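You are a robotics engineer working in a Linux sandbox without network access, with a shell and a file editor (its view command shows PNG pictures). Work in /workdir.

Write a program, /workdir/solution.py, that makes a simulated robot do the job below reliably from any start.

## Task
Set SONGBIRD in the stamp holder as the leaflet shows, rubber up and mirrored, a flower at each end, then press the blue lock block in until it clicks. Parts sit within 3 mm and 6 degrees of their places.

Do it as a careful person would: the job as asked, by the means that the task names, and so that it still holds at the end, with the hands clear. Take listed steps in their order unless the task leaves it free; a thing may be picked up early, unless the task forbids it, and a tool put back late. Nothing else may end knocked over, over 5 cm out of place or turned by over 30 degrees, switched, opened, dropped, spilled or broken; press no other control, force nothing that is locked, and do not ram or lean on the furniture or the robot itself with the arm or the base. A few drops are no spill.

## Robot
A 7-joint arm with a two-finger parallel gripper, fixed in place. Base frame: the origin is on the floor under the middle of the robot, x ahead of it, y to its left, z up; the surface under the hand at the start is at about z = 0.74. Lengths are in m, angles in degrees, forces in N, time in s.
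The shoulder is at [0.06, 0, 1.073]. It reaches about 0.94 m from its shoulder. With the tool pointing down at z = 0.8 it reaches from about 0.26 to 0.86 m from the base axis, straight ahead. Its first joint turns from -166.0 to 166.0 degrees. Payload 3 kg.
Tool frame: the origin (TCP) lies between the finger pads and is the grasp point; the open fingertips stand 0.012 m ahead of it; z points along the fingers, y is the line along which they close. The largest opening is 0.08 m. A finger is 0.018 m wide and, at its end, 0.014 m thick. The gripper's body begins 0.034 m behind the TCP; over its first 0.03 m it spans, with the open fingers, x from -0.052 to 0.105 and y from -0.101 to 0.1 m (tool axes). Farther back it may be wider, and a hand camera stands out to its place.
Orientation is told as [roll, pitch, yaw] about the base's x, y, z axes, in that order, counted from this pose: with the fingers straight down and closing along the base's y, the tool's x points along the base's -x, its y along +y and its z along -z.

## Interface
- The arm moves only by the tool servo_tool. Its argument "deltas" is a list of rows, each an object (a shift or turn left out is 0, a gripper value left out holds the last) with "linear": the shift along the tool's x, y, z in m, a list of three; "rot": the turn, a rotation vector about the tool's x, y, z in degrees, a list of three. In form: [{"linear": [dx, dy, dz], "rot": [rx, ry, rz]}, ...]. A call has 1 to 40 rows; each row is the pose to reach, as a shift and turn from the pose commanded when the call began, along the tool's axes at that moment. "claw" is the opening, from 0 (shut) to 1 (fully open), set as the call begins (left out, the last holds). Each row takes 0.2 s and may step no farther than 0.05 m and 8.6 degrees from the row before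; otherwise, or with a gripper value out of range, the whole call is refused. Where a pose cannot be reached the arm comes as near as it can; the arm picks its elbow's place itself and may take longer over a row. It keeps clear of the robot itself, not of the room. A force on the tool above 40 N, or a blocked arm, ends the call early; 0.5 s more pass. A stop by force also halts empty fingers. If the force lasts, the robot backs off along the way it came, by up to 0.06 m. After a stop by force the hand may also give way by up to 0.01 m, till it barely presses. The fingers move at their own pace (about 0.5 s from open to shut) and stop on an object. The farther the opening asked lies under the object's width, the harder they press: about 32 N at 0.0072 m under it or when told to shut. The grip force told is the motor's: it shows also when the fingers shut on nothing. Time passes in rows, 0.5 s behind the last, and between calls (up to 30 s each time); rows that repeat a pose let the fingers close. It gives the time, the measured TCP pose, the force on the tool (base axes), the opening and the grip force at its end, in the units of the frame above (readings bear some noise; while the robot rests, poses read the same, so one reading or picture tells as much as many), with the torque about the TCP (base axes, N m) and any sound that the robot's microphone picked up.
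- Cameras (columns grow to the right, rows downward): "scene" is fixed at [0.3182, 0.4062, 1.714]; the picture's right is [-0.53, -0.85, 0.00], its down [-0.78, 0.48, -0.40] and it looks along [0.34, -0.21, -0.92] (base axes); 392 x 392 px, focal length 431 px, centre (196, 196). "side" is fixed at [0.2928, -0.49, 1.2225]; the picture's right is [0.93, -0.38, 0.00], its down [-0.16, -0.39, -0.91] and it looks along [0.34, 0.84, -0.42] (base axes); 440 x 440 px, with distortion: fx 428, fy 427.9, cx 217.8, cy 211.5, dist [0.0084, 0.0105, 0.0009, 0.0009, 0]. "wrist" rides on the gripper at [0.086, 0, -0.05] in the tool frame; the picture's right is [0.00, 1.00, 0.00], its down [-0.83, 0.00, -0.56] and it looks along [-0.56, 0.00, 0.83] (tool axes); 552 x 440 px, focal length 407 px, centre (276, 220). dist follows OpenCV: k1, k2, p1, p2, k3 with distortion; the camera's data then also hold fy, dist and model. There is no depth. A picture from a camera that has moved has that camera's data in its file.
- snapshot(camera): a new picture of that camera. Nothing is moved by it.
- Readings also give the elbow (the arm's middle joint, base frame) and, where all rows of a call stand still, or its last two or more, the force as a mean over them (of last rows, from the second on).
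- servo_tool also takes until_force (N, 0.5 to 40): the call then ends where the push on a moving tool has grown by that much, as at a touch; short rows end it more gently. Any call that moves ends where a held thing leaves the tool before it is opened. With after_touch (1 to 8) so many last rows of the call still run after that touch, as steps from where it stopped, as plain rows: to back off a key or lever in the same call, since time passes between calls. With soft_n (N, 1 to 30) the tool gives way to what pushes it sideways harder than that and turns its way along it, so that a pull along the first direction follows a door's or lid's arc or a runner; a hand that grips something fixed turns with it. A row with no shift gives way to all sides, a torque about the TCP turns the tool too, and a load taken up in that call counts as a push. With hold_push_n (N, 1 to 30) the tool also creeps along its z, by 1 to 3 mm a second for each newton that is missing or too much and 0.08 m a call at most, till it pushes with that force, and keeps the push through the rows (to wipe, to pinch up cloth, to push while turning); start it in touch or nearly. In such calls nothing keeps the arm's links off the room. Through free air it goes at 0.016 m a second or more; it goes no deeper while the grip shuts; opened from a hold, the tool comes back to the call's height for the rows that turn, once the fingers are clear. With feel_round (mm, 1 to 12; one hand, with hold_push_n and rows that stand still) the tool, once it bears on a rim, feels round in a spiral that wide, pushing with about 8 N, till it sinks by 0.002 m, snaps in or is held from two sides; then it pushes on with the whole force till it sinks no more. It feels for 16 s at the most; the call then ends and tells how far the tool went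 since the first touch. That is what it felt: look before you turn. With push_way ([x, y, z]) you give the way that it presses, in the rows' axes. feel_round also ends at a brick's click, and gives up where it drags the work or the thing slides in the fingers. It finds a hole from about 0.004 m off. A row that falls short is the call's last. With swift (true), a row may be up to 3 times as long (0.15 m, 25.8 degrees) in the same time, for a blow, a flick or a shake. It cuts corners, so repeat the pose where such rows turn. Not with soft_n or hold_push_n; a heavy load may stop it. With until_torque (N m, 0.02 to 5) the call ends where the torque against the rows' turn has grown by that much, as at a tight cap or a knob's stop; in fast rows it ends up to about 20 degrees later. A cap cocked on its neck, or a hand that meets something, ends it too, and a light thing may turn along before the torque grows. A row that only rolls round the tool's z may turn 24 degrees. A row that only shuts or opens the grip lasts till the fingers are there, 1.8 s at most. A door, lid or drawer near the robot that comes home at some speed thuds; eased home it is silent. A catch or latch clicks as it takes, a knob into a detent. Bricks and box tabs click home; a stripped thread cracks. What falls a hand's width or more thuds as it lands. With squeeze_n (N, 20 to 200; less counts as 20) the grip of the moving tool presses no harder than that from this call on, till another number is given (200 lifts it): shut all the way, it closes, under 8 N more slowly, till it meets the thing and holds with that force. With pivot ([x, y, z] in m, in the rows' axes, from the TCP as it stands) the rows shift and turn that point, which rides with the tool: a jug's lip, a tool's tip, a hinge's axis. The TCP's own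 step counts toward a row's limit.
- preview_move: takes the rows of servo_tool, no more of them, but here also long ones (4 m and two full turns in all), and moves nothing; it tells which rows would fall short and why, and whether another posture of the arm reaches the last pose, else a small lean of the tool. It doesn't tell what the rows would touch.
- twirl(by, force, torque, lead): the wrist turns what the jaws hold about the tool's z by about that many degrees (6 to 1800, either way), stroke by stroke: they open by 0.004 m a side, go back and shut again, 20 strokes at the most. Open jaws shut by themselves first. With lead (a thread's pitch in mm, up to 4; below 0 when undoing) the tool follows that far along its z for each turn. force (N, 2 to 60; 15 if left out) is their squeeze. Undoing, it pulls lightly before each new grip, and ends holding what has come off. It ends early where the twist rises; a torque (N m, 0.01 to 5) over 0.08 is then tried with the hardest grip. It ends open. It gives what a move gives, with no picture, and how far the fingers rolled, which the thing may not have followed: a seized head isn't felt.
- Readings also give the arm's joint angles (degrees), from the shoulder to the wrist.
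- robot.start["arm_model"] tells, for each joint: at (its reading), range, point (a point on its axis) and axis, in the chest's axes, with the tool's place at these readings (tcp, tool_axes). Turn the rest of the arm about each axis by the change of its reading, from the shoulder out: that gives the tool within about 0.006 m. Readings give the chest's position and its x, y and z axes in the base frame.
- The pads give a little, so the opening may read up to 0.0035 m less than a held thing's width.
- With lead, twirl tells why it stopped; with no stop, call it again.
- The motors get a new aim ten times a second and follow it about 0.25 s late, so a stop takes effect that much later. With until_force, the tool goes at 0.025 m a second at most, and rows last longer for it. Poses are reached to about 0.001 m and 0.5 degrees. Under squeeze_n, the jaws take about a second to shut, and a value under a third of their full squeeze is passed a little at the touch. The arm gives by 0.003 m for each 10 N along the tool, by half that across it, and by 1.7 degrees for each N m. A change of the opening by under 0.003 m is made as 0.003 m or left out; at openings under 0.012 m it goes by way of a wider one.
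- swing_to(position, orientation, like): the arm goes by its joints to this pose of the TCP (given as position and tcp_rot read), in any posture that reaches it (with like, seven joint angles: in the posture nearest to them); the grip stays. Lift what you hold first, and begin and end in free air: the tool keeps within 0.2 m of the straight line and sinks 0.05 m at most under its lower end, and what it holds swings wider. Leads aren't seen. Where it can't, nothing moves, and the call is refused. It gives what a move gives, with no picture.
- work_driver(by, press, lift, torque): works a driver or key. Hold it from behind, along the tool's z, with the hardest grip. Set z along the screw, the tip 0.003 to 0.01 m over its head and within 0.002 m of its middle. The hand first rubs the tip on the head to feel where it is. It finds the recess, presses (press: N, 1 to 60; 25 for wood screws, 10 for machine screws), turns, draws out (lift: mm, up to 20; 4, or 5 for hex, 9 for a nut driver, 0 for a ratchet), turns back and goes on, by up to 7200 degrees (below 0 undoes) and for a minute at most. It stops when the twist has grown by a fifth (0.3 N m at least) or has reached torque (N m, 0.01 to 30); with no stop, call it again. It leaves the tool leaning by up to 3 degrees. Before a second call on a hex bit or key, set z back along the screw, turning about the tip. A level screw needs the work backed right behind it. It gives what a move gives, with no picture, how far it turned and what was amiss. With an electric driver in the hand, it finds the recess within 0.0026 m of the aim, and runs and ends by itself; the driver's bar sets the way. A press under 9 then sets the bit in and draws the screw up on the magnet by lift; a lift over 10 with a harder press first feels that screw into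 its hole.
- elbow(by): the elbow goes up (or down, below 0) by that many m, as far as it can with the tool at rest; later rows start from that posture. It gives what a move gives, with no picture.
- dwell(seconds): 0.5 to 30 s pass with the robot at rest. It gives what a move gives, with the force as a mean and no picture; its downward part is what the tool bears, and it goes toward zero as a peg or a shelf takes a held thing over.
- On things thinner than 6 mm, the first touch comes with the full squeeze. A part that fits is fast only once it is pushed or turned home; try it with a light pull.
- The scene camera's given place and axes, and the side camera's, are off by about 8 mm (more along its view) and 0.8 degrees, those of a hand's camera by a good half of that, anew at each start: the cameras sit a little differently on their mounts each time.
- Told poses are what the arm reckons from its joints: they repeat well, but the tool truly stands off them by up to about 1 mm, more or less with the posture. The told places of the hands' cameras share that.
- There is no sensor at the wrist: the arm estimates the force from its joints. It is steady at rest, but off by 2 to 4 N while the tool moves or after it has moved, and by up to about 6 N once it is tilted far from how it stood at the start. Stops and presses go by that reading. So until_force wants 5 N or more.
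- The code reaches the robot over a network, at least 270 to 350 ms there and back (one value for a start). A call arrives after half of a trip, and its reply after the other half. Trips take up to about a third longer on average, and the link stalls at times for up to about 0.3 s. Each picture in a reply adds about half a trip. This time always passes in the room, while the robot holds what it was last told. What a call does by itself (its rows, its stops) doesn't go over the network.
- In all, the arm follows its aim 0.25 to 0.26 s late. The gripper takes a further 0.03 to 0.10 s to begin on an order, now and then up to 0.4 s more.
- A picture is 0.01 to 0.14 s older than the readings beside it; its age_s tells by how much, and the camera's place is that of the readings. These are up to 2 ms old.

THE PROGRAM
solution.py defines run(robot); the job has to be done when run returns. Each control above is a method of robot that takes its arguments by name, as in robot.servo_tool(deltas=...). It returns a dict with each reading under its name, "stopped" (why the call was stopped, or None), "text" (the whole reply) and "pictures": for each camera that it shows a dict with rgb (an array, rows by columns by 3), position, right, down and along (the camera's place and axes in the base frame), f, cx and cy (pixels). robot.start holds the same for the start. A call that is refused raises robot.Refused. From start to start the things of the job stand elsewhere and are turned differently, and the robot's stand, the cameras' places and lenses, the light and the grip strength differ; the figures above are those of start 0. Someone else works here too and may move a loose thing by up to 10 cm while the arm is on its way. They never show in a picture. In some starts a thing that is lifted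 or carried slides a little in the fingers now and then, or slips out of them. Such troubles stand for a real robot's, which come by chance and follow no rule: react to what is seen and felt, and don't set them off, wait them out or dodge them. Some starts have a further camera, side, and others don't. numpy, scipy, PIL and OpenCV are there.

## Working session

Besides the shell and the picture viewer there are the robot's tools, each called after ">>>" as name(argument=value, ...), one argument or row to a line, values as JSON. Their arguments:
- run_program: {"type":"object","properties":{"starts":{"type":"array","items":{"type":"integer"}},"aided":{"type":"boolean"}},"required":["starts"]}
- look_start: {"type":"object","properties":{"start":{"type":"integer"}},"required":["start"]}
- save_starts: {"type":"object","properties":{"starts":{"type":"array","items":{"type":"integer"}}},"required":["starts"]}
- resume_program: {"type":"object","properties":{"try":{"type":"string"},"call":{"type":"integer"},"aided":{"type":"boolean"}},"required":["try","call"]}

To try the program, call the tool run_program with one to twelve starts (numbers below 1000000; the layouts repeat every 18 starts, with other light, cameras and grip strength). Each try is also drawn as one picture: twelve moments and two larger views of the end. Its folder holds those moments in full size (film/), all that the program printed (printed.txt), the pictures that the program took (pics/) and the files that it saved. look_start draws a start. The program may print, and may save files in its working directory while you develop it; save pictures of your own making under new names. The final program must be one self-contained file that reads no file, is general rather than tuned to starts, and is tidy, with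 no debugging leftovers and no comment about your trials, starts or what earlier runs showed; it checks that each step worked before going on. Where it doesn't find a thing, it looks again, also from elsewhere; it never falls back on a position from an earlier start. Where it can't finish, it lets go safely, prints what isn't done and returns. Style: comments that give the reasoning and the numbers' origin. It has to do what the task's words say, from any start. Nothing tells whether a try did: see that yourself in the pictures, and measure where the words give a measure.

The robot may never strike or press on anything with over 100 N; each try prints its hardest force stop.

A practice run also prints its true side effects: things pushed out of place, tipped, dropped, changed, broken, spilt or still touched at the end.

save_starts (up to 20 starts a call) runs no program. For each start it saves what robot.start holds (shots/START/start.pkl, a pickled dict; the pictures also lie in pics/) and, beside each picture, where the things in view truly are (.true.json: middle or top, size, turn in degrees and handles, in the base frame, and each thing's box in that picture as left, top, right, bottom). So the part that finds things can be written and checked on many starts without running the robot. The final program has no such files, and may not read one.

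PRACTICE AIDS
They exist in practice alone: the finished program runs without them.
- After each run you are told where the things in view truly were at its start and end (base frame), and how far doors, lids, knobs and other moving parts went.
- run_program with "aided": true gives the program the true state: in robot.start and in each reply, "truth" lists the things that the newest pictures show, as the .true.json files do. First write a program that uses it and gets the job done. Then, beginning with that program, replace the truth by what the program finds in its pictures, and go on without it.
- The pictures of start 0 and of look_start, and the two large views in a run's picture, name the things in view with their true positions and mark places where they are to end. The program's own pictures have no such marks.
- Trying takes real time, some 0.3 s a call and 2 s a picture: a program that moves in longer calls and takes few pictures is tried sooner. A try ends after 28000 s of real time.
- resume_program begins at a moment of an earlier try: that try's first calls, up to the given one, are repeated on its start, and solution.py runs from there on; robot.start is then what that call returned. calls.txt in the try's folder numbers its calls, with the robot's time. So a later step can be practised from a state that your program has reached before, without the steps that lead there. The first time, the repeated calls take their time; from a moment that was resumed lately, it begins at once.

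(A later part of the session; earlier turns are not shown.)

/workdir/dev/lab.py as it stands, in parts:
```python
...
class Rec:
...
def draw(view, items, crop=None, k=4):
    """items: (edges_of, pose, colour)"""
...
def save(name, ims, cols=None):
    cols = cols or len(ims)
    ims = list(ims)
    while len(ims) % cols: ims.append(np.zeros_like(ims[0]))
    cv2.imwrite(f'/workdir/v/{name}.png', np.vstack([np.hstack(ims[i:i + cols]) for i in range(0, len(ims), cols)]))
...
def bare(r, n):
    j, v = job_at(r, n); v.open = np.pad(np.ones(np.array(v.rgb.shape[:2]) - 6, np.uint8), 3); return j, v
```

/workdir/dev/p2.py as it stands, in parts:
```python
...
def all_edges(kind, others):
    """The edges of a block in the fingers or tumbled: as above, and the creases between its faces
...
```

>>> run_program(
  starts=[36,37,38,39,40,41,42,43,44,45,46,47],
)

```text
start 36: the program ran to its end; ended at 791 s after 463 calls; force stops 0; side effects: none; picture: runs/025_start36/film.png
truly, at the start (base frame, m): brass stamp holder middle [0.534, 0.271, 0.762], turned -125.0 degrees; flower block middle [0.632, 0.567, 0.762], turned 100.0 degrees; letter d block middle [0.75, 0.419, 0.762], turned 171.0 degrees; letter r block middle [0.624, 0.045, 0.762], turned -4.0 degrees; letter i block middle [0.682, 0.53, 0.762], turned 23.0 degrees; letter b block middle [0.796, 0.181, 0.762], turned 118.0 degrees; letter g block middle [0.804, 0.016, 0.762], turned -174.0 degrees; letter n block middle [0.662, 0.384, 0.762], turned -59.0 degrees; letter o block middle [0.643, 0.105, 0.762], turned -89.0 degrees; letter s block middle [0.69, 0.489, 0.762], turned -72.0 degrees; flower block middle [0.665, 0.021, 0.762], turned -79.0 degrees; blue lock block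 middle [0.684, -0.077, 0.761], turned -13.0 degrees; letter e block middle [0.723, 0.06, 0.762], turned -89.0 degrees
truly, at the end (base frame, m): brass stamp holder middle [0.56, 0.276, 0.763], turned -106.0 degrees; flower block middle [0.543, 0.215, 0.78], turned 74.0 degrees; letter d block middle [0.58, 0.344, 0.78], turned -106.0 degrees; letter r block middle [0.575, 0.327, 0.78], turned -106.0 degrees; letter i block middle [0.57, 0.312, 0.78], turned -106.0 degrees; letter b block middle [0.567, 0.298, 0.78], turned -106.0 degrees; letter g block middle [0.562, 0.282, 0.78], turned -106.0 degrees; letter n block middle [0.557, 0.265, 0.78], turned -106.0 degrees; letter o block middle [0.552, 0.248, 0.78], turned -106.0 degrees; letter s block middle [0.547, 0.23, 0.78], turned -106.0 degrees; flower block middle [0.584, 0.359, 0.78], turned -106.0 degrees; blue lock block middle [0.538, 0.196, 0.779], turned 74.0 degrees; word stamp project board middle [0.673, 0.27, 0.747], turned -90.0 degrees; letter a block middle [0.643, 0.495, 0.762], turned -90.0 degrees; word stamp leaflet middle [0.952, 0.262, 0.873], turned -90.0 degrees; letter e block middle [0.723, 0.06, 0.762], turned -89.0 degrees
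I did not go in
I slipped out of the fingers
Done: SONGBIRD is set and the lock block has clicked.

start 37: the program ran to its end; ended at 809 s after 452 calls; force stops 0; side effects: none; picture: runs/025_start37/film.png
truly, at the start (base frame, m): brass stamp holder middle [0.586, 0.165, 0.762], turned 176.0 degrees; flower block middle [0.643, 0.455, 0.762], turned -93.0 degrees; letter d block middle [0.756, 0.329, 0.762], turned 133.0 degrees; letter r block middle [0.643, -0.055, 0.762], turned -91.0 degrees; letter i block middle [0.819, 0.431, 0.762], turned 31.0 degrees; letter b block middle [0.809, 0.008, 0.762], turned -81.0 degrees; letter g block middle [0.825, -0.12, 0.762], turned 99.0 degrees; letter n block middle [0.707, 0.276, 0.762], turned 53.0 degrees; letter o block middle [0.629, -0.016, 0.762], turned -63.0 degrees; letter s block middle [0.723, 0.38, 0.762], turned -94.0 degrees; flower block middle [0.629, -0.144, 0.762], turned 89.0 degrees; blue lock block middle [0.762, -0.247, 0.761], turned 74.0 degrees
truly, at the end (base frame, m): brass stamp holder middle [0.624, 0.165, 0.763], turned 175.0 degrees; flower block middle [0.711, 0.158, 0.78], turned -5.0 degrees; letter d block middle [0.695, 0.16, 0.78], turned 175.0 degrees; letter r block middle [0.677, 0.161, 0.78], turned 175.0 degrees; letter i block middle [0.663, 0.162, 0.78], turned 175.0 degrees; letter b block middle [0.649, 0.164, 0.78], turned 175.0 degrees; letter g block middle [0.631, 0.165, 0.78], turned 175.0 degrees; letter n block middle [0.614, 0.166, 0.78], turned 175.0 degrees; letter o block middle [0.596, 0.167, 0.78], turned 175.0 degrees; letter s block middle [0.579, 0.169, 0.78], turned 175.0 degrees; flower block middle [0.563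, 0.17, 0.78], turned 175.0 degrees; blue lock block middle [0.542, 0.172, 0.779], turned -4.0 degrees; word stamp project board middle [0.673, 0.17, 0.747], turned -90.0 degrees; letter a block middle [0.643, 0.395, 0.762], turned -90.0 degrees; word stamp leaflet middle [0.943, 0.17, 0.873], turned -90.0 degrees; letter e block middle [0.723, -0.04, 0.762], turned -89.0 degrees
S slipped out of the fingers
the fingers did not close on S
Done: SONGBIRD is set and the lock block has clicked.

start 38: the program ran to its end; ended at 569 s after 330 calls; force stops 0; side effects: none; picture: runs/025_start38/film.png
truly, at the start (base frame, m): brass stamp holder middle [0.463, 0.403, 0.763], turned 141.0 degrees; flower block middle [0.324, 0.683, 0.762], turned 115.0 degrees; letter d block middle [0.514, 0.554, 0.762], turned 48.0 degrees; letter r block middle [0.667, 0.301, 0.762], turned -46.0 degrees; letter i block middle [0.421, 0.766, 0.762], turned -128.0 degrees; letter b block middle [0.638, 0.475, 0.762], turned 65.0 degrees; letter g block middle [0.755, 0.326, 0.762], turned -43.0 degrees; letter n block middle [0.457, 0.56, 0.762], turned -25.0 degrees; letter o block middle [0.642, 0.357, 0.762], turned 23.0 degrees; letter s block middle [0.451, 0.673, 0.762], turned 96.0 degrees; flower block middle [0.719, 0.283, 0.762], turned -71.0 degrees; blue lock block middle [0.86, 0.278, 0.761], turned -110.0 degrees; letter a block middle [0.349, 0.621, 0.762], turned -45.0 degrees; letter t block middle [0.332, 0.752, 0.762], turned -49.0 degrees
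truly, at the end (base frame, m): brass stamp holder middle [0.463, 0.403, 0.763], turned 141.0 degrees; flower block middle [0.414, 0.443, 0.78], turned 141.0 degrees; letter d block middle [0.518, 0.358, 0.78], turned 141.0 degrees; letter r block middle [0.504, 0.369, 0.78], turned 141.0 degrees; letter i block middle [0.493, 0.378, 0.78], turned 141.0 degrees; letter b block middle [0.482, 0.388, 0.78], turned 141.0 degrees; letter g block middle [0.469, 0.399, 0.78], turned 141.0 degrees; letter n block middle [0.455, 0.41, 0.78], turned 141.0 degrees; letter o block middle [0.44, 0.421, 0.78], turned 141.0 degrees; letter s block middle [0.427, 0.433, 0.78], turned 141.0 degrees; flower block middle [0.531, 0.348, 0.78], turned -39.0 degrees; blue lock block middle [0.399, 0.455, 0.779], turned 141.0 degrees; word stamp project board middle [0.529, 0.482, 0.747], turned -45.0 degrees; letter e block middle [0.713, 0.369, 0.762], turned -44.0 degrees; word stamp leaflet middle [0.733, 0.679, 0.873], turned -45.0 degrees; letter a block middle [0.349, 0.621, 0.762], turned -45.0 degrees
Done: SONGBIRD is set and the lock block has clicked.

start 39: the program ran to its end; ended at 543 s after 312 calls; force stops 0; side effects: none; picture: runs/025_start39/film.png
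truly, at the start (base frame, m): brass stamp holder middle [0.613, 0.127, 0.762], turned -23.0 degrees; flower block middle [0.718, 0.394, 0.762], turned -166.0 degrees; letter d block middle [0.772, 0.199, 0.762], turned 73.0 degrees; letter r block middle [0.693, -0.105, 0.762], turned -91.0 degrees; letter i block middle [0.773, 0.39, 0.762], turned -87.0 degrees; letter b block middle [0.74, 0.01, 0.762], turned 147.0 degrees; letter g block middle [0.799, -0.142, 0.762], turned -158.0 degrees; letter n block middle [0.721, 0.25, 0.762], turned 18.0 degrees; letter o block middle [0.678, -0.016, 0.762], turned 31.0 degrees; letter s block middle [0.773, 0.33, 0.762], turned -94.0 degrees; flower block middle [0.722, -0.17, 0.762], turned -50.0 degrees; blue lock block middle [0.807, -0.277, 0.761], turned -15.0 degrees; letter a block middle [0.693, 0.345, 0.762], turned -90.0 degrees
truly, at the end (base frame, m): brass stamp holder middle [0.613, 0.127, 0.762], turned -23.0 degrees; flower block middle [0.672, 0.102, 0.78], turned 157.0 degrees; letter d block middle [0.548, 0.154, 0.778], turned -23.0 degrees; letter r block middle [0.564, 0.147, 0.778], turned -23.0 degrees; letter i block middle [0.578, 0.142, 0.779], turned -23.0 degrees; letter b block middle [0.591, 0.137, 0.779], turned -23.0 degrees; letter g block middle [0.607, 0.13, 0.779], turned -23.0 degrees; letter n block middle [0.624, 0.123, 0.779], turned -23.0 degrees; letter o block middle [0.64, 0.116, 0.779], turned -23.0 degrees; letter s block middle [0.657, 0.109, 0.78], turned -23.0 degrees; flower block middle [0.533, 0.161, 0.778], turned -23.0 degrees; blue lock block middle [0.689, 0.095, 0.779], turned 157.0 degrees; letter a block middle [0.693, 0.345, 0.762], turned -90.0 degrees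; word stamp project board middle [0.723, 0.12, 0.747], turned -90.0 degrees; letter t block middle [0.773, 0.45, 0.762], turned -94.0 degrees; letter e block middle [0.773, -0.09, 0.762], turned -89.0 degrees
O is not where it was
Done: SONGBIRD is set and the lock block has clicked.

start 40: the program ran to its end; ended at 660 s after 375 calls; force stops 0; side effects: none; picture: runs/025_start40/film.png
truly, at the start (base frame, m): brass stamp holder middle [0.478, 0.34, 0.762], turned -119.0 degrees; flower block middle [0.384, 0.639, 0.762], turned -21.0 degrees; letter d block middle [0.552, 0.526, 0.762], turned -21.0 degrees; letter r block middle [0.772, 0.249, 0.762], turned -95.0 degrees; letter i block middle [0.477, 0.651, 0.762], turned -62.0 degrees; letter b block middle [0.715, 0.365, 0.762], turned 82.0 degrees; letter g block middle [0.856, 0.265, 0.762], turned 152.0 degrees; letter n block middle [0.501, 0.555, 0.762], turned -66.0 degrees; letter o block middle [0.646, 0.325, 0.762], turned -121.0 degrees; letter s block middle [0.517, 0.615, 0.762], turned 103.0 degrees; flower block middle [0.783, 0.19, 0.762], turned -43.0 degrees; blue lock block middle [0.871, 0.214, 0.761], turned -45.0 degrees
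truly, at the end (base frame, m): brass stamp holder middle [0.456, 0.318, 0.76], turned -124.0 degrees; flower block middle [0.503, 0.388, 0.783], turned 56.0 degrees; letter d block middle [0.494, 0.375, 0.782], turned -124.0 degrees; letter r block middle [0.484, 0.36, 0.781], turned -124.0 degrees; letter i block middle [0.476, 0.348, 0.78], turned -124.0 degrees; letter b block middle [0.468, 0.337, 0.779], turned -124.0 degrees; letter g block middle [0.458, 0.322, 0.778], turned -124.0 degrees; letter n block middle [0.448, 0.308, 0.777], turned -124.0 degrees; letter o block middle [0.438, 0.293, 0.776], turned -124.0 degrees; letter s block middle [0.429, 0.278, 0.775], turned -124.0 degrees; flower block middle [0.419, 0.265, 0.774], turned -124.0 degrees; blue lock block middle [0.409, 0.249, 0.772], turned -124.0 degrees; letter a block middle [0.424, 0.552, 0.762], turned -45.0 degrees; word stamp project board middle [0.604, 0.413, 0.747], turned -45.0 degrees; letter t block middle [0.407, 0.683, 0.762], turned -49.0 degrees; letter e block middle [0.787, 0.299, 0.762], turned -44.0 degrees
the fingers did not close on G
Done: SONGBIRD is set and the lock block has clicked.

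start 41: the program ran to its end; ended at 594 s after 338 calls; force stops 0; side effects: none; picture: runs/025_start41/film.png
truly, at the start (base frame, m): brass stamp holder middle [0.45, 0.419, 0.763], turned -59.0 degrees; flower block middle [0.33, 0.677, 0.762], turned -118.0 degrees; letter d block middle [0.537, 0.583, 0.762], turned 95.0 degrees; letter r block middle [0.67, 0.31, 0.762], turned -46.0 degrees; letter i block middle [0.371, 0.69, 0.762], turned 1.0 degrees; letter b block middle [0.638, 0.41, 0.762], turned 55.0 degrees; letter g block middle [0.741, 0.338, 0.762], turned 76.0 degrees; letter n block middle [0.402, 0.619, 0.762], turned -20.0 degrees; letter o block middle [0.567, 0.438, 0.762], turned 137.0 degrees; letter s block middle [0.419, 0.674, 0.762], turned -49.0 degrees; flower block middle [0.713, 0.267, 0.762], turned -43.0 degrees; blue lock block middle [0.809, 0.321, 0.761], turned -137.0 degrees
truly, at the end (base frame, m): brass stamp holder middle [0.45, 0.419, 0.763], turned -59.0 degrees; flower block middle [0.482, 0.366, 0.78], turned -60.0 degrees; letter d block middle [0.415, 0.48, 0.78], turned -59.0 degrees; letter r block middle [0.423, 0.464, 0.78], turned -59.0 degrees; letter i block middle [0.431, 0.452, 0.78], turned -59.0 degrees; letter b block middle [0.438, 0.44, 0.78], turned -59.0 degrees; letter g block middle [0.447, 0.425, 0.78], turned -59.0 degrees; letter n block middle [0.456, 0.41, 0.78], turned -59.0 degrees; letter o block middle [0.465, 0.395, 0.78], turned -59.0 degrees; letter s block middle [0.474, 0.38, 0.78], turned -59.0 degrees; flower block middle [0.406, 0.494, 0.78], turned 121.0 degrees; blue lock block middle [0.493, 0.348, 0.779], turned 121.0 degrees; letter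 a block middle [0.352, 0.628, 0.762], turned -45.0 degrees; word stamp project board middle [0.533, 0.49, 0.747], turned -45.0 degrees; letter t block middle [0.335, 0.759, 0.762], turned -49.0 degrees; letter e block middle [0.716, 0.377, 0.762], turned -44.0 degrees
Done: SONGBIRD is set and the lock block has clicked.

start 42: the program ran to its end; ended at 621 s after 338 calls; force stops 0; side effects: none; picture: runs/025_start42/film.png
truly, at the start (base frame, m): brass stamp holder middle [0.567, 0.25, 0.763], turned 43.0 degrees; flower block middle [0.64, 0.49, 0.762], turned -33.0 degrees; letter d block middle [0.759, 0.292, 0.762], turned 77.0 degrees; letter r block middle [0.67, -0.026, 0.762], turned 44.0 degrees; letter i block middle [0.808, 0.464, 0.762], turned 41.0 degrees; letter b block middle [0.742, 0.084, 0.762], turned -123.0 degrees; letter g block middle [0.797, -0.088, 0.762], turned -137.0 degrees; letter n block middle [0.666, 0.384, 0.762], turned 96.0 degrees; letter o block middle [0.63, 0.091, 0.762], turned 39.0 degrees; letter s block middle [0.711, 0.431, 0.762], turned -93.0 degrees; flower block middle [0.653, -0.12, 0.762], turned 99.0 degrees; blue lock block middle [0.768, -0.171, 0.761], turned -123.0 degrees; letter e block middle [0.721, 0.011, 0.762], turned -88.0 degrees; word stamp project board middle [0.666, 0.22, 0.747], turned -89.0 degrees
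truly, at the end (base frame, m): brass stamp holder middle [0.567, 0.25, 0.763], turned 43.0 degrees; flower block middle [0.504, 0.19, 0.78], turned 43.0 degrees; letter d block middle [0.516, 0.202, 0.78], turned 43.0 degrees; letter r block middle [0.529, 0.213, 0.78], turned 43.0 degrees; letter i block middle [0.54, 0.223, 0.78], turned 43.0 degrees; letter b block middle [0.55, 0.233, 0.78], turned 43.0 degrees; letter g block middle [0.563, 0.245, 0.78], turned 43.0 degrees; letter n block middle [0.575, 0.258, 0.78], turned 43.0 degrees; letter o block middle [0.589, 0.27, 0.78], turned 43.0 degrees; letter s block middle [0.601, 0.282, 0.78], turned 43.0 degrees; flower block middle [0.613, 0.293, 0.78], turned 43.0 degrees; blue lock block middle [0.628, 0.306, 0.779], turned 43.0 degrees; word stamp project board middle [0.666, 0.22, 0.747], turned -89.0 degrees; letter a block middle [0.631, 0.444, 0.762], turned -89.0 degrees; letter e block middle [0.721, 0.011, 0.762], turned -88.0 degrees; letter t block middle [0.708, 0.551, 0.762], turned -93.0 degrees
Done: SONGBIRD is set and the lock block has clicked.

start 43: the program ran to its end; ended at 625 s after 356 calls; force stops 0; side effects: none; picture: runs/025_start43/film.png
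truly, at the start (base frame, m): brass stamp holder middle [0.526, 0.237, 0.762], turned 11.0 degrees; flower block middle [0.654, 0.491, 0.762], turned -46.0 degrees; letter d block middle [0.747, 0.342, 0.762], turned -165.0 degrees; letter r block middle [0.623, 0.027, 0.762], turned 39.0 degrees; letter i block middle [0.723, 0.49, 0.762], turned -87.0 degrees; letter b block middle [0.761, 0.138, 0.762], turned -6.0 degrees; letter g block middle [0.813, -0.059, 0.762], turned 48.0 degrees; letter n block middle [0.678, 0.338, 0.762], turned -122.0 degrees; letter o block middle [0.644, 0.102, 0.762], turned -51.0 degrees; letter s block middle [0.748, 0.435, 0.762], turned -85.0 degrees; flower block middle [0.664, -0.044, 0.762], turned 34.0 degrees; blue lock block middle [0.741, -0.157, 0.761], turned 32.0 degrees; letter a block middle [0.643, 0.445, 0.762], turned -90.0 degrees; word stamp project board middle [0.673, 0.22, 0.747], turned -90.0 degrees
truly, at the end (base frame, m): brass stamp holder middle [0.556, 0.237, 0.762], turned 11.0 degrees; flower block middle [0.618, 0.25, 0.78], turned 12.0 degrees; letter d block middle [0.486, 0.224, 0.778], turned 11.0 degrees; letter r block middle [0.504, 0.227, 0.778], turned 11.0 degrees; letter i block middle [0.518, 0.23, 0.778], turned 12.0 degrees; letter b block middle [0.532, 0.233, 0.779], turned 12.0 degrees; letter g block middle [0.549, 0.236, 0.779], turned 12.0 degrees; letter n block middle [0.567, 0.24, 0.779], turned 10.0 degrees; letter o block middle [0.584, 0.243, 0.779], turned 11.0 degrees; letter s block middle [0.602, 0.247, 0.78], turned 12.0 degrees; flower block middle [0.471, 0.22, 0.778], turned 11.0 degrees; blue lock block middle [0.637, 0.254, 0.779], turned -169.0 degrees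; word stamp project board middle [0.673, 0.22, 0.747], turned -90.0 degrees; letter a block middle [0.643, 0.445, 0.762], turned -90.0 degrees; letter e block middle [0.723, 0.01, 0.762], turned -89.0 degrees; word stamp leaflet middle [0.943, 0.22, 0.873], turned -90.0 degrees
Done: SONGBIRD is set and the lock block has clicked.

start 44: the program ran to its end; ended at 564 s after 324 calls; force stops 0; side effects: none; picture: runs/025_start44/film.png
truly, at the start (base frame, m): brass stamp holder middle [0.551, 0.263, 0.762], turned 142.0 degrees; flower block middle [0.62, 0.525, 0.762], turned 82.0 degrees; letter d block middle [0.732, 0.318, 0.762], turned -57.0 degrees; letter r block middle [0.643, -0.005, 0.762], turned -91.0 degrees; letter i block middle [0.69, 0.495, 0.762], turned -50.0 degrees; letter b block middle [0.738, 0.181, 0.762], turned 70.0 degrees; letter g block middle [0.704, -0.039, 0.762], turned 60.0 degrees; letter n block middle [0.643, 0.385, 0.762], turned -93.0 degrees; letter o block middle [0.672, 0.043, 0.762], turned 37.0 degrees; letter s block middle [0.699, 0.418, 0.762], turned 28.0 degrees; flower block middle [0.646, -0.041, 0.762], turned -58.0 degrees; blue lock block middle [0.8, -0.072, 0.761], turned 169.0 degrees; letter e block middle [0.723, 0.01, 0.762], turned -89.0 degrees; word stamp project board middle [0.673, 0.22, 0.747], turned -90.0 degrees
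truly, at the end (base frame, m): brass stamp holder middle [0.584, 0.267, 0.763], turned 127.0 degrees; flower block middle [0.635, 0.197, 0.78], turned 127.0 degrees; letter d block middle [0.626, 0.211, 0.78], turned 127.0 degrees; letter r block middle [0.615, 0.225, 0.78], turned 126.0 degrees; letter i block middle [0.606, 0.237, 0.78], turned 127.0 degrees; letter b block middle [0.598, 0.248, 0.78], turned 126.0 degrees; letter g block middle [0.587, 0.262, 0.78], turned 126.0 degrees; letter n block middle [0.577, 0.277, 0.78], turned 126.0 degrees; letter o block middle [0.566, 0.291, 0.78], turned 126.0 degrees; letter s block middle [0.556, 0.305, 0.78], turned 127.0 degrees; flower block middle [0.546, 0.318, 0.78], turned -53.0 degrees; blue lock block middle [0.535, 0.334, 0.779], turned 127.0 degrees; word stamp project board middle [0.673, 0.22, 0.747], turned -90.0 degrees; letter a block middle [0.643, 0.445, 0.762], turned -90.0 degrees; word stamp leaflet middle [0.943, 0.22, 0.873], turned -90.0 degrees; letter e block middle [0.723, 0.01, 0.762], turned -89.0 degrees
Done: SONGBIRD is set and the lock block has clicked.

start 45: the program ran to its end; ended at 611 s after 344 calls; force stops 0; side effects: none; picture: runs/025_start45/film.png
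truly, at the start (base frame, m): brass stamp holder middle [0.541, 0.109, 0.762], turned 51.0 degrees; flower block middle [0.637, 0.434, 0.762], turned 19.0 degrees; letter d block middle [0.689, 0.282, 0.762], turned 143.0 degrees; letter r block middle [0.62, -0.069, 0.762], turned -136.0 degrees; letter i block middle [0.688, 0.423, 0.762], turned -164.0 degrees; letter b block middle [0.725, 0.002, 0.762], turned -108.0 degrees; letter g block middle [0.723, -0.178, 0.762], turned 22.0 degrees; letter n block middle [0.653, 0.274, 0.762], turned -4.0 degrees; letter o block middle [0.663, -0.051, 0.762], turned -166.0 degrees; letter s block middle [0.683, 0.325, 0.762], turned -79.0 degrees; flower block middle [0.667, -0.157, 0.762], turned 22.0 degrees; blue lock block middle [0.697, -0.28, 0.761], turned -70.0 degrees; letter e block middle [0.723, -0.09, 0.762], turned -89.0 degrees
truly, at the end (base frame, m): brass stamp holder middle [0.54, 0.109, 0.762], turned 51.0 degrees; flower block middle [0.58, 0.159, 0.78], turned 51.0 degrees; letter d block middle [0.496, 0.055, 0.778], turned 51.0 degrees; letter r block middle [0.507, 0.068, 0.778], turned 51.0 degrees; letter i block middle [0.516, 0.08, 0.778], turned 51.0 degrees; letter b block middle [0.525, 0.091, 0.779], turned 51.0 degrees; letter g block middle [0.537, 0.105, 0.779], turned 51.0 degrees; letter n block middle [0.548, 0.119, 0.779], turned 51.0 degrees; letter o block middle [0.559, 0.132, 0.78], turned 51.0 degrees; letter s block middle [0.57, 0.146, 0.78], turned 51.0 degrees; flower block middle [0.486, 0.042, 0.778], turned 51.0 degrees; blue lock block middle [0.592, 0.174, 0.78], turned -129.0 degrees; word stamp project board middle [0.673, 0.12, 0.747], turned -90.0 degrees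; letter e block middle [0.723, -0.09, 0.762], turned -89.0 degrees; letter a block middle [0.643, 0.345, 0.762], turned -90.0 degrees; word stamp leaflet middle [0.943, 0.12, 0.873], turned -90.0 degrees
I slipped out of the fingers
lock is not where it was
Done: SONGBIRD is set and the lock block has clicked.

start 46: the program ran to its end; ended at 777 s after 411 calls; force stops 0; side effects: none; picture: runs/025_start46/film.png
truly, at the start (base frame, m): brass stamp holder middle [0.536, 0.122, 0.763], turned -107.0 degrees; flower block middle [0.621, 0.428, 0.762], turned 11.0 degrees; letter d block middle [0.751, 0.255, 0.762], turned -85.0 degrees; letter r block middle [0.676, -0.108, 0.762], turned 3.0 degrees; letter i block middle [0.695, 0.407, 0.762], turned -150.0 degrees; letter b block middle [0.71, 0.04, 0.762], turned -26.0 degrees; letter g block middle [0.759, -0.151, 0.762], turned -152.0 degrees; letter n block middle [0.667, 0.235, 0.762], turned -153.0 degrees; letter o block middle [0.637, -0.071, 0.762], turned -170.0 degrees; letter s block middle [0.811, 0.301, 0.762], turned 4.0 degrees; flower block middle [0.622, -0.157, 0.762], turned 40.0 degrees; blue lock block middle [0.745, -0.201, 0.761], turned 44.0 degrees; letter a block middle [0.643, 0.345, 0.762], turned -90.0 degrees
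truly, at the end (base frame, m): brass stamp holder middle [0.561, 0.122, 0.763], turned -107.0 degrees; flower block middle [0.586, 0.204, 0.78], turned 73.0 degrees; letter d block middle [0.582, 0.189, 0.78], turned -107.0 degrees; letter r block middle [0.576, 0.172, 0.78], turned -107.0 degrees; letter i block middle [0.572, 0.158, 0.78], turned -107.0 degrees; letter b block middle [0.568, 0.145, 0.78], turned -107.0 degrees; letter g block middle [0.563, 0.127, 0.78], turned -107.0 degrees; letter n block middle [0.557, 0.111, 0.78], turned -108.0 degrees; letter o block middle [0.552, 0.094, 0.78], turned -108.0 degrees; letter s block middle [0.547, 0.077, 0.78], turned -108.0 degrees; flower block middle [0.542, 0.061, 0.78], turned 73.0 degrees; blue lock block middle [0.536, 0.043, 0.779], turned 73.0 degrees; letter a block middle [0.643, 0.345, 0.762], turned -90.0 degrees; word stamp project board middle [0.673, 0.12, 0.747], turned -90.0 degrees; letter t block middle [0.723, 0.45, 0.762], turned -94.0 degrees; letter e block middle [0.723, -0.09, 0.762], turned -89.0 degrees
I slipped out of the fingers
Done: SONGBIRD is set and the lock block has clicked.

start 47: the program ran to its end; ended at 643 s after 378 calls; force stops 0; side effects: none; picture: runs/025_start47/film.png
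truly, at the start (base frame, m): brass stamp holder middle [0.552, 0.277, 0.763], turned 112.0 degrees; flower block middle [0.643, 0.555, 0.762], turned -93.0 degrees; letter d block middle [0.771, 0.33, 0.762], turned -171.0 degrees; letter r block middle [0.659, 0.049, 0.762], turned -64.0 degrees; letter i block middle [0.735, 0.53, 0.762], turned -101.0 degrees; letter b block middle [0.81, 0.125, 0.762], turned -133.0 degrees; letter g block middle [0.812, -0.041, 0.762], turned 128.0 degrees; letter n block middle [0.658, 0.41, 0.762], turned -100.0 degrees; letter o block middle [0.635, 0.091, 0.762], turned 43.0 degrees; letter s block middle [0.715, 0.468, 0.762], turned 4.0 degrees; flower block middle [0.689, -0.01, 0.762], turned -78.0 degrees; blue lock block middle [0.721, -0.127, 0.761], turned -174.0 degrees; letter e block middle [0.723, 0.06, 0.762], turned -89.0 degrees; word stamp project board middle [0.673, 0.27, 0.747], turned -90.0 degrees
truly, at the end (base frame, m): brass stamp holder middle [0.563, 0.277, 0.763], turned 106.0 degrees; flower block middle [0.545, 0.338, 0.78], turned -74.0 degrees; letter d block middle [0.583, 0.21, 0.78], turned 106.0 degrees; letter r block middle [0.578, 0.227, 0.78], turned 106.0 degrees; letter i block middle [0.574, 0.241, 0.78], turned 106.0 degrees; letter b block middle [0.57, 0.254, 0.78], turned 106.0 degrees; letter g block middle [0.565, 0.271, 0.78], turned 106.0 degrees; letter n block middle [0.56, 0.288, 0.78], turned 106.0 degrees; letter o block middle [0.555, 0.305, 0.78], turned 106.0 degrees; letter s block middle [0.55, 0.323, 0.78], turned 106.0 degrees; flower block middle [0.588, 0.194, 0.78], turned -74.0 degrees; blue lock block middle [0.54, 0.357, 0.779], turned 106.0 degrees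; word stamp project board middle [0.673, 0.27, 0.747], turned -90.0 degrees; letter a block middle [0.643, 0.495, 0.762], turned -90.0 degrees; letter t block middle [0.723, 0.6, 0.762], turned -94.0 degrees; word stamp leaflet middle [0.95, 0.262, 0.873], turned -90.0 degrees
Done: SONGBIRD is set and the lock block has clicked.
```

```bash
cd /workdir/dev; python3 rep.py 25 | cut -c1-700; ls /workdir/runs/025_start36 /workdir/runs/025_start36/film
```

```text
025_start36 cpu 46.37 Done: SO | shift; #106 gone O; odd; tumbled O 0.48 1.0 t108.3]; #149 slid -3,1,6; #169 slid 3,-0,12; #182 I did not go in; #199 I slipped out of the fingers; #221 slid 3,-3,-5; odd; tumbled G 0.35 1.0 t165.2]; #415 slid -0,3,0; #438 slid 0,3,0; #452 snap 30
025_start37 cpu 34.61 Done: SO | shift; #73 slid -0,4,-0; #127 slid 2,-2,-0; #286 S slipped out of the fingers; odd; tumbled S 0.9 0.87 t89.8]; #303 the fingers did not close on S; odd; tumbled S 0.89 0.85 t89.8]; #380 slid 0,3,0; #431 slid 0,-3,-0; #442 snap 22
025_start38 cpu 22.70 Done: SO | tumbled lock 0.92 0.95 t0.3]; #311 slid 0,-2,0; #320 snap 22
025_start39 cpu 17.71 Done: SO | #204 O is not where it was; #295 slid 0,-4,0; #303 snap 15
025_start40 cpu 25.71 Done: SO | shift; #189 the fingers did not close on G; tumbled lock 0.96 0.96 t0.2]; #358 slid 0,-4,0; #366 snap 15
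025_start41 cpu 22.80 Done: SO | tumbled lock 0.89 0.95 t0.6]; #328 snap 22
025_start42 cpu 19.95 Done: SO | #320 slid 0,-3,0; #328 snap 22
025_start43 cpu 22.92 Done: SO | shift; #337 slid 0,-2,0; #346 snap 22
025_start44 cpu 17.76 Done: SO | shift; #77 slid -0,2,-0; #180 slid 0,3,0; #314 snap 22
025_start45 cpu 19.67 Done: SO | #108 I slipped out of the fingers; #135 slid 0,2,0; #307 lock is not where it was; #335 snap 15
025_start46 cpu 37.92 Done: SO | shift; #111 I slipped out of the fingers; odd; tumbled I 0.88 0.63 t89.2]; tumbled I 0.95 0.58 t89.5]; odd; tumbled S 0.54 1.0 t118.0]; odd; tumbled S 0.36 1.0 t160.5]; #394 slid 0,-2,0; #402 snap 15
025_start47 cpu 36.83 Done: SO | shift; #139 slid -0,2,0; #368 snap 22
/workdir/runs/025_start36:
calls.pkl
calls.txt
film
film.png
log.txt
pics
printed.txt
solution.py
states.pkl

/workdir/runs/025_start36/film:
00_0s.png
01_33s.png
02_62s.png
03_99s.png
04_147s.png
05_185s.png
06_258s.png
07_323s.png
08_445s.png
09_615s.png
10_683s.png
11_791s.png
```

View /workdir/runs/025_start36/film.png

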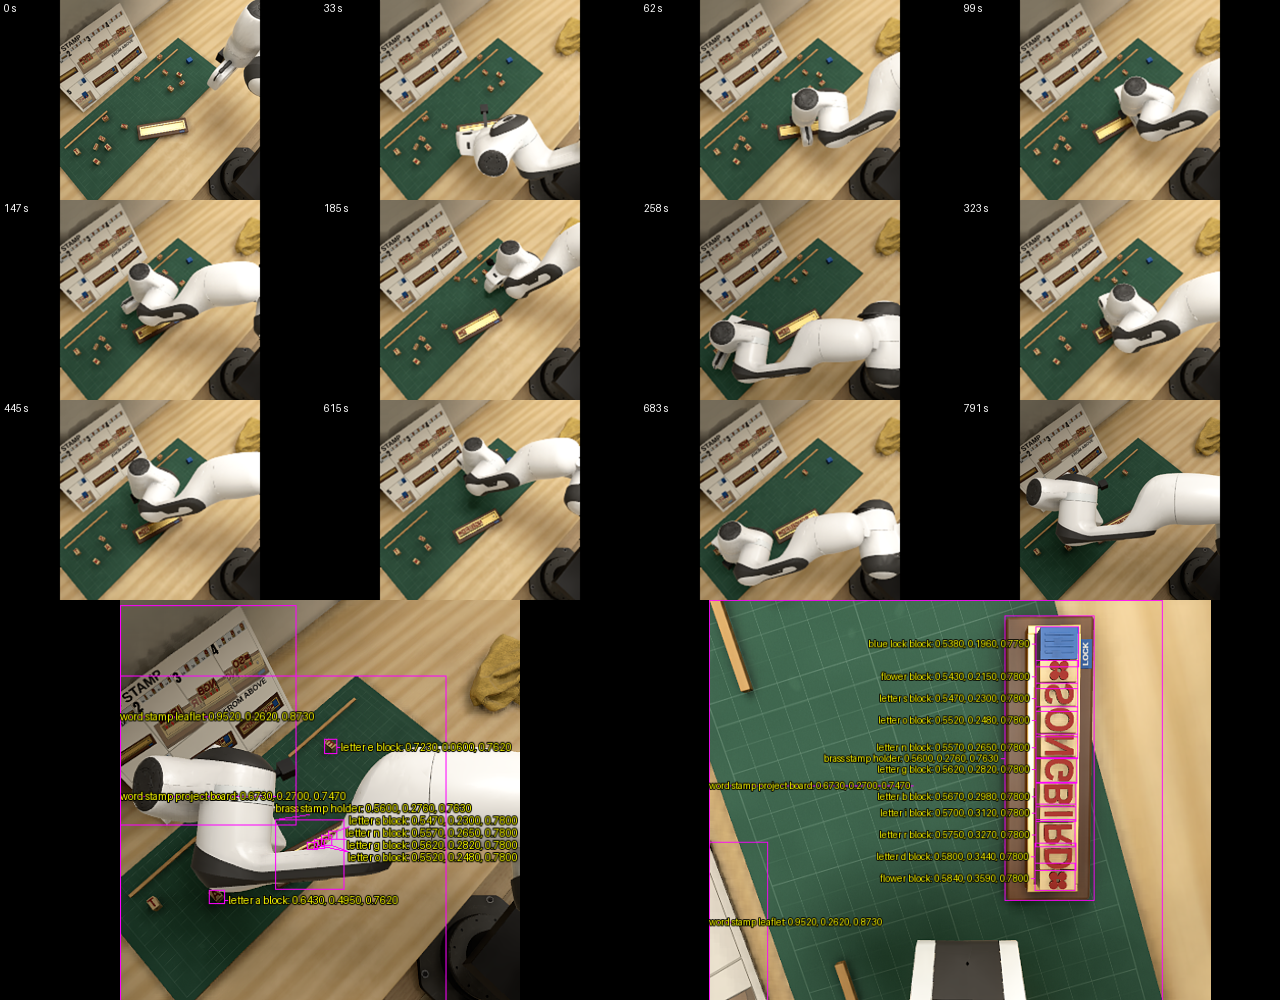

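```bash
cd /workdir/dev; grep -n "did not close" -B9 /workdir/runs/025_start37/log.txt | cut -c1-190; echo; grep -n "did not close" -B9 -A12 /workdir/runs/025_start40/log.txt | cut -c1-190; echo;  grep -n "did not close" -B7 /workdir/runs/022_start0/log.txt | cut -c1-190
```

```text
558-scan 
559-firmness 26.016764765254802 [108.57  26.02]
560-===== S
561-   move [743.5 351.5 829.9 y-20.2 t172.0] {'claw': np.float64(0.4249999999999998)} err [-0.06 -0.42 -0.89  0.13  0.06  0.08] t 544.1 F [0.2, -0.6, -1.0] w 0.0341 J [  20   64   11   53  
562-pick S [743.5 351.5 769.4 y-20.2 t172.0] opening 0.03399999999999999
563-   move [743.5 351.5 789.1 y-20.2 t172.0] {'claw': np.float64(0.4249999999999998)} err [ 0.04 -0.82  0.1   0.09 -0.03 -0.02] t 545.5 F [0.8, 1.0, 1.4] w 0.0341 J [  20   68   10   51   -
564-   move [743.5 351.5 769.4 y-20.2 t172.0] {'until_force': 8} err [ 0.34 -0.42  0.16  0.09 -0.03 -0.02] t 547.5 F [0.7, 0.9, 1.1] w 0.0341 J [  21   71   10   49   -5   66 -133]  
565-   move [743.6 351.4 769.5 y-20.2 t172.0] {'claw': 0.0} err [ 0.24 -0.2   0.21  0.07 -0.02 -0.01] t 549.0 F [0.9, 1.1, 0.9] w 0.0 J [  21   71   10   49   -5   66 -133]  
566-   move [743.6 351.3 769.6 y-20.2 t172.0] {'claw': 0.4249999999999998} err [ 0.17 -0.14  0.15  0.05 -0.02 -0.01] t 550.5 F [0.9, 1.2, 0.9] w 0.0341 J [  21   71   10   49   -5   66 -133]
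567:TROUBLE the fingers did not close on S

331-===== G
332-   move [700.5 228.6 832.6 y-6.7 t180.0] {'claw': 0.42500000000000004} err [ 0.05 -0.44  0.07  0.11  0.   -0.07] t 338.5 F [0.4, -0.6, -0.2] w 0.0343 J [  18   40    2   96   -2   44 -15
333-   look #189
334-scan G[701.1 228.5 760.4 y173.4 t0.0] O[645.5 325.5 760.4 y-120.8 t0.0]
335-pick G [700.5 228.5 773.4 y-6.6 t180.0] opening 0.034
336-   move [700.5 228.5 798.1 y-6.6 t180.0] {'claw': 0.42500000000000004} err [ 0.34 -0.23 -0.05  0.1  -0.   -0.16] t 340.6 F [0.7, -0.9, -0.5] w 0.0343 J [  18   44    2   95   -2   41 -15
337-   move [700.5 228.5 773.4 y-6.6 t180.0] {'until_force': 8} err [ 0.14 -0.33  0.16  0.1  -0.   -0.16] t 343.1 F [0.6, -0.2, 0.0] w 0.0343 J [  18   47    2   94   -3   39 -152]  
338-   move [700.5 228.4 773.5 y-6.7 t180.0] {'claw': 0.0} err [ 0.1  -0.23  0.11  0.07 -0.    0.39] t 344.6 F [0.4, -0.2, 0.2] w 0.0 J [  18   47    2   94   -3   39 -152]  
339-   move [700.5 228.4 773.5 y-6.6 t180.0] {'claw': 0.42500000000000004} err [ 0.07 -0.16  0.08  0.05 -0.    0.27] t 346.0 F [0.4, -0.2, 0.1] w 0.034 J [  18   47    2   94   -3   39 -152]
340:TROUBLE the fingers did not close on G
341-   move [700.6 228.3 817.7 y-6.5 t179.9]  err [ 0.05  0.19 -0.16  0.04 -0.    0.19] t 347.7 F [0.9, -0.1, -0.7] w 0.034 J [  17   42    3   96   -3   42 -152]  
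342-missing ['G']
343-   move [709.6 282.9 995.0 y-100.4 t150.0]  err [-0.3   1.32 -0.54 -0.07  0.19 -0.11] t 352.1 F [-0.4, 0.6, -0.2] w 0.034 J [ 42  52 -22  53  -7  95 -54]  
344-   look #196
345-scan flower[783.1 189.5 760.4 y136.4 t0.0] E[787.2 300.0 760.4 y-44.7 t0.0] G[724.5 312.1 760.4 y176.5 t0.0] O[645.5 325.5 760.4 y-120.8 t0.0] lock[871.3 214.3 760.3 y134.6 t0.0]
346-   elbow [ 42  52 -22  53  -7  95 -54] [-0.11  0.62 -0.28 -0.15  0.15 -0.08]
347-   elbow [ 42  52 -22  53  -7  95 -54] [0. 0. 0. 0. 0. 0.]
348-   move [521.4 331.6 971.2 y-100.4 t150.0]  err [ 0.65 -0.52 -0.03 -0.21 -0.05 -0.04] t 357.5 F [-0.3, 1.3, -0.1] w 0.034 J [ 60  25 -21 100 -11  80 -36]  
349-   look #200
350-   elbow [ 60  25 -21 100 -11  80 -36] [ 0.45 -0.46 -0.02 -0.13  0.05 -0.08]
351-   elbow [ 60  25 -21 100 -11  80 -36] [0. 0. 0. 0. 0. 0.]
352-   move [405.7 410.4 970.1 y-100.4 t150.0]  err [-0.75  0.06 -1.08  0.28 -0.14 -0.14] t 362.4 F [0.0, -0.1, -0.3] w 0.034 J [ 70  21 -17 105  -7  82 -24]  

844-===== flower
845-   move [456.9 361.0 832.3 y169.2 t156.0] {'claw': np.float64(0.37500000000000044)} err [-0.36  0.14  0.17 -0.02 -0.1   0.11] t 828.6 F [-1.9, 3.7, 2.6] w 0.03 J [ 56  21 -14 134 -53  18
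846-pick flower [456.9 361.0 756.4 y169.2 t156.0] opening 0.030000000000000037
847-   move [456.9 361.0 779.4 y169.2 t156.0] {'claw': np.float64(0.37500000000000044)} err [-0.46  0.34  0.   -0.02 -0.1   0.21] t 830.0 F [-2.6, 2.0, 2.0] w 0.03 J [ 60  30 -19 130 -58  12
848-   move [456.9 361.0 756.4 y169.2 t156.0] {'until_force': 8} err [-0.26  0.14  0.58 -0.02 -0.1  -0.29] t 832.3 F [-2.9, 2.3, 0.7] w 0.03 J [ 66  35 -24 130 -54   8 111]  
849-   move [456.8 361.0 756.6 y169.1 t156.0] {'claw': 0.0} err [-0.28  0.1   0.4  -0.01 -0.07 -0.2 ] t 833.8 F [-2.8, 2.2, 0.6] w 0.0 J [ 66  35 -24 130 -54   8 111]  
850-   move [456.7 361.0 756.7 y169.0 t155.9] {'claw': 0.37500000000000044} err [-0.2   0.07  0.28 -0.01 -0.05 -0.14] t 835.2 F [-2.7, 2.2, 0.7] w 0.03 J [ 66  35 -24 130 -54   8 111]  
851:TROUBLE the fingers did not close on flower
```

```bash
cd /workdir/dev; awk '/===== I/{f=1} f{print} /TROUBLE I slipped/{exit}' /workdir/runs/025_start36/log.txt | sed 's/err \[[^]]*\]//; s/J \[[^]]*\]//' | cut -c1-150 | head -90
```

```text
===== I
   move [691.9 494.3 872.1 y-71.5 t160.0]   t 251.3 F [-0.3, 0.0, 0.1] w 0.0333   
   look #142
scan S?[688.9 489.0 761.2 y-72.5 t0.0] A[641.5 495.7 761.1 y-90.4 t0.0] I[681.2 530.4 761.1 y23.1 t0.0] T[723.0 599.8 761.1 y-94.8 t0.0] flower[631.2 
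   move [681.2 530.4 831.6 y-156.9 t168.0] {'claw': np.float64(0.3750000000000002)}  t 257.7 F [0.3, 0.5, 1.3] w 0.0302   
   look #144
scan A[642.2 495.8 761.2 y-90.2 t0.0] flower[631.8 568.5 761.2 y99.0 t0.0] S[689.3 489.3 761.1 y-71.9 t0.0] I[681.6 530.7 761.1 y22.1 t0.0] T[723.6 60
pick I [681.6 530.7 772.6 y-157.9 t168.0] opening 0.03200000000000001
   move [681.6 530.7 798.9 y-157.9 t168.0] {'claw': np.float64(0.4000000000000001)}  t 260.3 F [-0.6, -0.1, 1.6] w 0.0333   
   move [681.6 530.7 772.6 y-157.9 t168.0] {'until_force': 8}  t 262.7 F [-0.9, -0.9, 1.1] w 0.0333   
   move [681.6 530.6 772.6 y-157.9 t168.0] {'claw': 0.0}  t 264.2 F [-0.9, -0.9, 1.1] w 0.0253   
   move [681.6 530.6 826.6 y-158.0 t168.0]   t 266.0 F [-0.1, 0.7, 0.8] w 0.0253   
   look #149
   searched 1.19 1.69 [-2.54  0.32  1.35 -0.05  6.1   0.13]
held 1.69 [0. 0. 0. 0. 0. 0.] [-0.3 0.3 12.7 y179.9 t161.9]
   move [546.5 468.1 827.0 y-158.0 t162.0]   t 270.1 F [1.2, 0.8, 1.0] w 0.0253   
   look #151
held 1.6 [ 0.26  0.26 -0.15  0.   -0.02 -0.04] [-0.0 0.6 12.5 y179.8 t161.9]
scan 
put down I [550.3 470.0 761.0 y22.2 t0.1] [546.8 468.0 772.9 y-158.0 t162.0]
   move [546.8 468.0 802.9 y-158.0 t162.0]   t 272.2 F [-1.4, 1.0, 0.3] w 0.0253   
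   move [546.8 468.0 776.9 y-158.0 t162.0] {'until_force': 8}  t 275.0 F [-1.1, 1.1, 1.8] w 0.0253   
   move [546.8 468.0 772.9 y-158.0 t162.0] {'until_force': 8}  t 277.2 F [-1.1, 1.4, 1.7] w 0.0253   
   move [546.9 467.9 773.0 y-157.9 t162.1] {'claw': 0.41624999999999995}  t 278.5 F [-1.1, 2.1, 0.9] w 0.0333   
   move [546.9 467.9 817.2 y-158.0 t162.1]   t 280.1 F [-0.8, 0.5, 2.3] w 0.0333   
firmness 20.645776529412323 [44.22 20.65]
===== I
   move [554.2 471.6 830.0 y22.2 t180.0] {'claw': 0.42500000000000004}  t 286.1 F [-0.3, -0.1, 1.2] w 0.0333   
   look #158
scan I[548.7 468.3 761.1 y22.4 t0.0]
pick I [552.7 469.9 774.1 y22.4 t180.0] opening 0.034
   move [552.7 469.9 798.8 y22.4 t180.0] {'claw': 0.42500000000000004}  t 288.1 F [-0.6, -0.8, 1.5] w 0.0333   
   move [552.7 469.9 774.1 y22.4 t180.0] {'until_force': 8}  t 290.5 F [0.5, -1.3, 0.8] w 0.0333   
   move [552.7 470.1 774.1 y22.4 t180.0] {'claw': 0.0}  t 291.9 F [0.4, -1.2, 0.6] w 0.0253   
   move [552.7 470.1 828.0 y22.4 t179.9]   t 293.8 F [-0.8, -0.7, 0.7] w 0.0253   
   look #163
held 0.81 [ 0.01  0.42 -0.53 -0.02  0.02  0.09] [-4.5 0.4 12.4 y-0.1 t179.9]
   elbow [  25   44   22   95  -21   45 -146] [-0.16  0.01 -0.04 -0.07 -0.09 -0.05]
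   elbow [  32   42   13   96  -13   44 -151] [ 0.1  -0.1   0.1   0.09  0.04  0.  ]
   move [541.6 213.7 827.5 y-106.6 t179.8]   t 302.0 F [0.3, 0.5, 0.4] w 0.0253   
   look #167
held 0.91 [-0.18  0.29 -0.57 -0.04  0.02  0.01] [-4.7 0.3 12.4 y-0.1 t179.9]
holder [-0.73  0.47 -0.39  0.    0.   -0.09] [1.] [560.1 276.2 777.4 y-106.6 t0.3]
offset [98.02  0.41 35.99]
   move [569.2 304.9 821.8 y-106.8 t179.8]   t 305.1 F [-0.2, 0.3, 0.5] w 0.0253   
   look #169
   searched 0.94 1.35 [ 2.92  0.   -0.29  0.01 11.68 -0.04]
held 1.35 [0. 0. 0. 0. 0. 0.] [-1.6 0.0 12.7 y-0.2 t168.4]
holder [ 0.   -1.03 -0.49 -0.    0.01  0.02] [1.] [559.2 276.5 776.9 y-106.6 t0.3]
offset [ 6.07  1.55 30.23]
   move [568.1 305.8 821.0 y-106.8 t168.3]   t 307.9 F [0.0, 0.1, -0.3] w 0.0253   
   move [568.0 305.9 795.6 y-106.8 t168.3] {'until_force': 8}  t 309.7 F [0.2, 0.4, 0.7] w 0.0253  stopped in row 5: the force on the tool changed by 
   look #172
held 1.19 [-0.13  0.24 -0.05  0.03 -0.01 -0.1 ] [-1.7 0.2 12.6 y-0.3 t168.4]
holder [-0.   -0.07  0.44 -0.   -0.01 -0.01] [1.] [559.1 276.5 777.3 y-106.6 t0.3]
offset [ 3.51 -0.27 23.82]
   move [568.2 305.6 821.4 y-106.9 t168.3]   t 312.7 F [0.1, 0.4, 1.5] w 0.0253   
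   look #174
held 0.78 [-0.13  0.16 -0.29 -0.02 -0.02  0.04] [-1.7 0.2 12.4 y-0.2 t168.4]
holder [ 0.    0.14  0.07  0.   -0.01 -0.02] [1.] [559.2 276.5 777.4 y-106.6 t0.3]
offset [ 3.69  0.25 30.89]
   move [568.3 305.7 821.2 y-106.8 t168.3]   t 315.2 F [0.1, 0.3, 1.4] w 0.0253   
   move [568.2 305.7 795.8 y-106.8 t168.3] {'until_force': 8}  t 317.2 F [0.4, 1.2, 3.7] w 0.0253  stopped in row 6: the force on the tool changed by 
   look #177
held 0.79 [-0.17  0.19 -0.52 -0.01 -0.03  0.08] [-1.8 0.2 12.1 y-0.1 t168.4]
holder [ 0.   -0.21 -0.19 -0.   -0.01  0.  ] [1.] [559.0 276.6 777.2 y-106.6 t0.3]
offset [ 2.97  0.53 22.28]
   move [568.1 305.7 820.8 y-106.8 t168.3]   t 320.2 F [0.5, 0.6, 1.9] w 0.0253   
   look #179
held 0.85 [-0.04  0.13 -0.48 -0.   -0.01 -0.01] [-1.6 0.1 12.2 y-0.2 t168.4]
holder [-0.    0.17  0.26  0.   -0.    0.02] [1.] [559.2 276.5 777.5 y-106.6 t0.3]
offset [ 3.79 -0.73 29.72]
   move [568.2 305.8 821.1 y-106.9 t168.3]   t 322.7 F [0.6, 0.0, 1.8] w 0.0253   
   move [568.1 305.9 795.7 y-106.9 t168.3] {'until_force': 8}  t 324.6 F [0.0, 1.1, 4.0] w 0.0253  stopped in row 6: the force on the tool changed by 
   look #182
held 0.75 [-0.22  0.29 -0.5   0.01 -0.03  0.01] [-1.8 0.3 12.2 y-0.2 t168.4]
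holder [ 0.    0.11 -0.16  0.   -0.01  0.  ] [1.] [559.3 276.5 777.3 y-106.6 t0.3]
offset [ 2.94 -0.15 22.4 ]
   move [568.5 305.6 820.9 y-106.8 t168.4]   t 327.5 F [-0.6, 0.5, 1.3] w 0.0253   
TROUBLE I did not go in
   move [568.4 305.7 826.1 y-106.8 t168.4]   t 328.7 F [-0.5, 0.8, 0.6] w 0.0253   
   move [669.3 245.8 826.1 y-106.7 t168.0]   t 330.9 F [-1.4, 1.7, 1.3] w 0.0253   
   look #186
held 0.77 [-0.2   0.18 -0.49 -0.01 -0.03 -0.  ] [-1.8 0.2 12.2 y-0.2 t168.4]
scan 
put down I [670.3 250.0 761.0 y-106.5 t0.4] [669.2 245.9 772.6 y-106.7 t168.0]
   move [669.2 245.9 802.6 y-106.7 t168.0]   t 333.9 F [-1.9, 0.5, 1.6] w 0.0253   
   move [669.2 245.9 776.6 y-106.7 t168.0] {'until_force': 8}  t 336.7 F [-0.5, 0.0, 0.9] w 0.0253   
   move [669.2 245.9 772.6 y-106.7 t168.0] {'until_force': 8}  t 338.8 F [-0.5, -0.1, 1.1] w 0.0253   
   move [669.3 245.8 772.7 y-106.6 t168.0] {'claw': 0.41624999999999995}  t 340.0 F [-0.3, -0.2, 0.8] w 0.0333   
```

```bash
cd /workdir/dev; cat > t28.py <<'E'
from lab import *
r = Rec(25, 36); ims = []
for n in (149, 163, 167, 169, 174, 186):
    j, v = bare(r, n)
    ims.append(draw(v, [(all_edges('I', []), v.tool @ j.held.pose, (0, 255, 255))], (166, 220, 386, 440), 2))
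save('a', ims, 3)
E
python3 t28.py; grep -h "^held" /workdir/runs/025_start*/log.txt | awk '{printf "%.1f\n", $2}' | sort -n | uniq -c
```

```text
      2 0.5
      2 0.6
      9 0.7
      8 0.8
      2 0.9
      1 1.1
      2 1.2
      5 1.3
     32 1.4
     64 1.5
    127 1.6
    174 1.7
    145 1.8
     37 1.9
```

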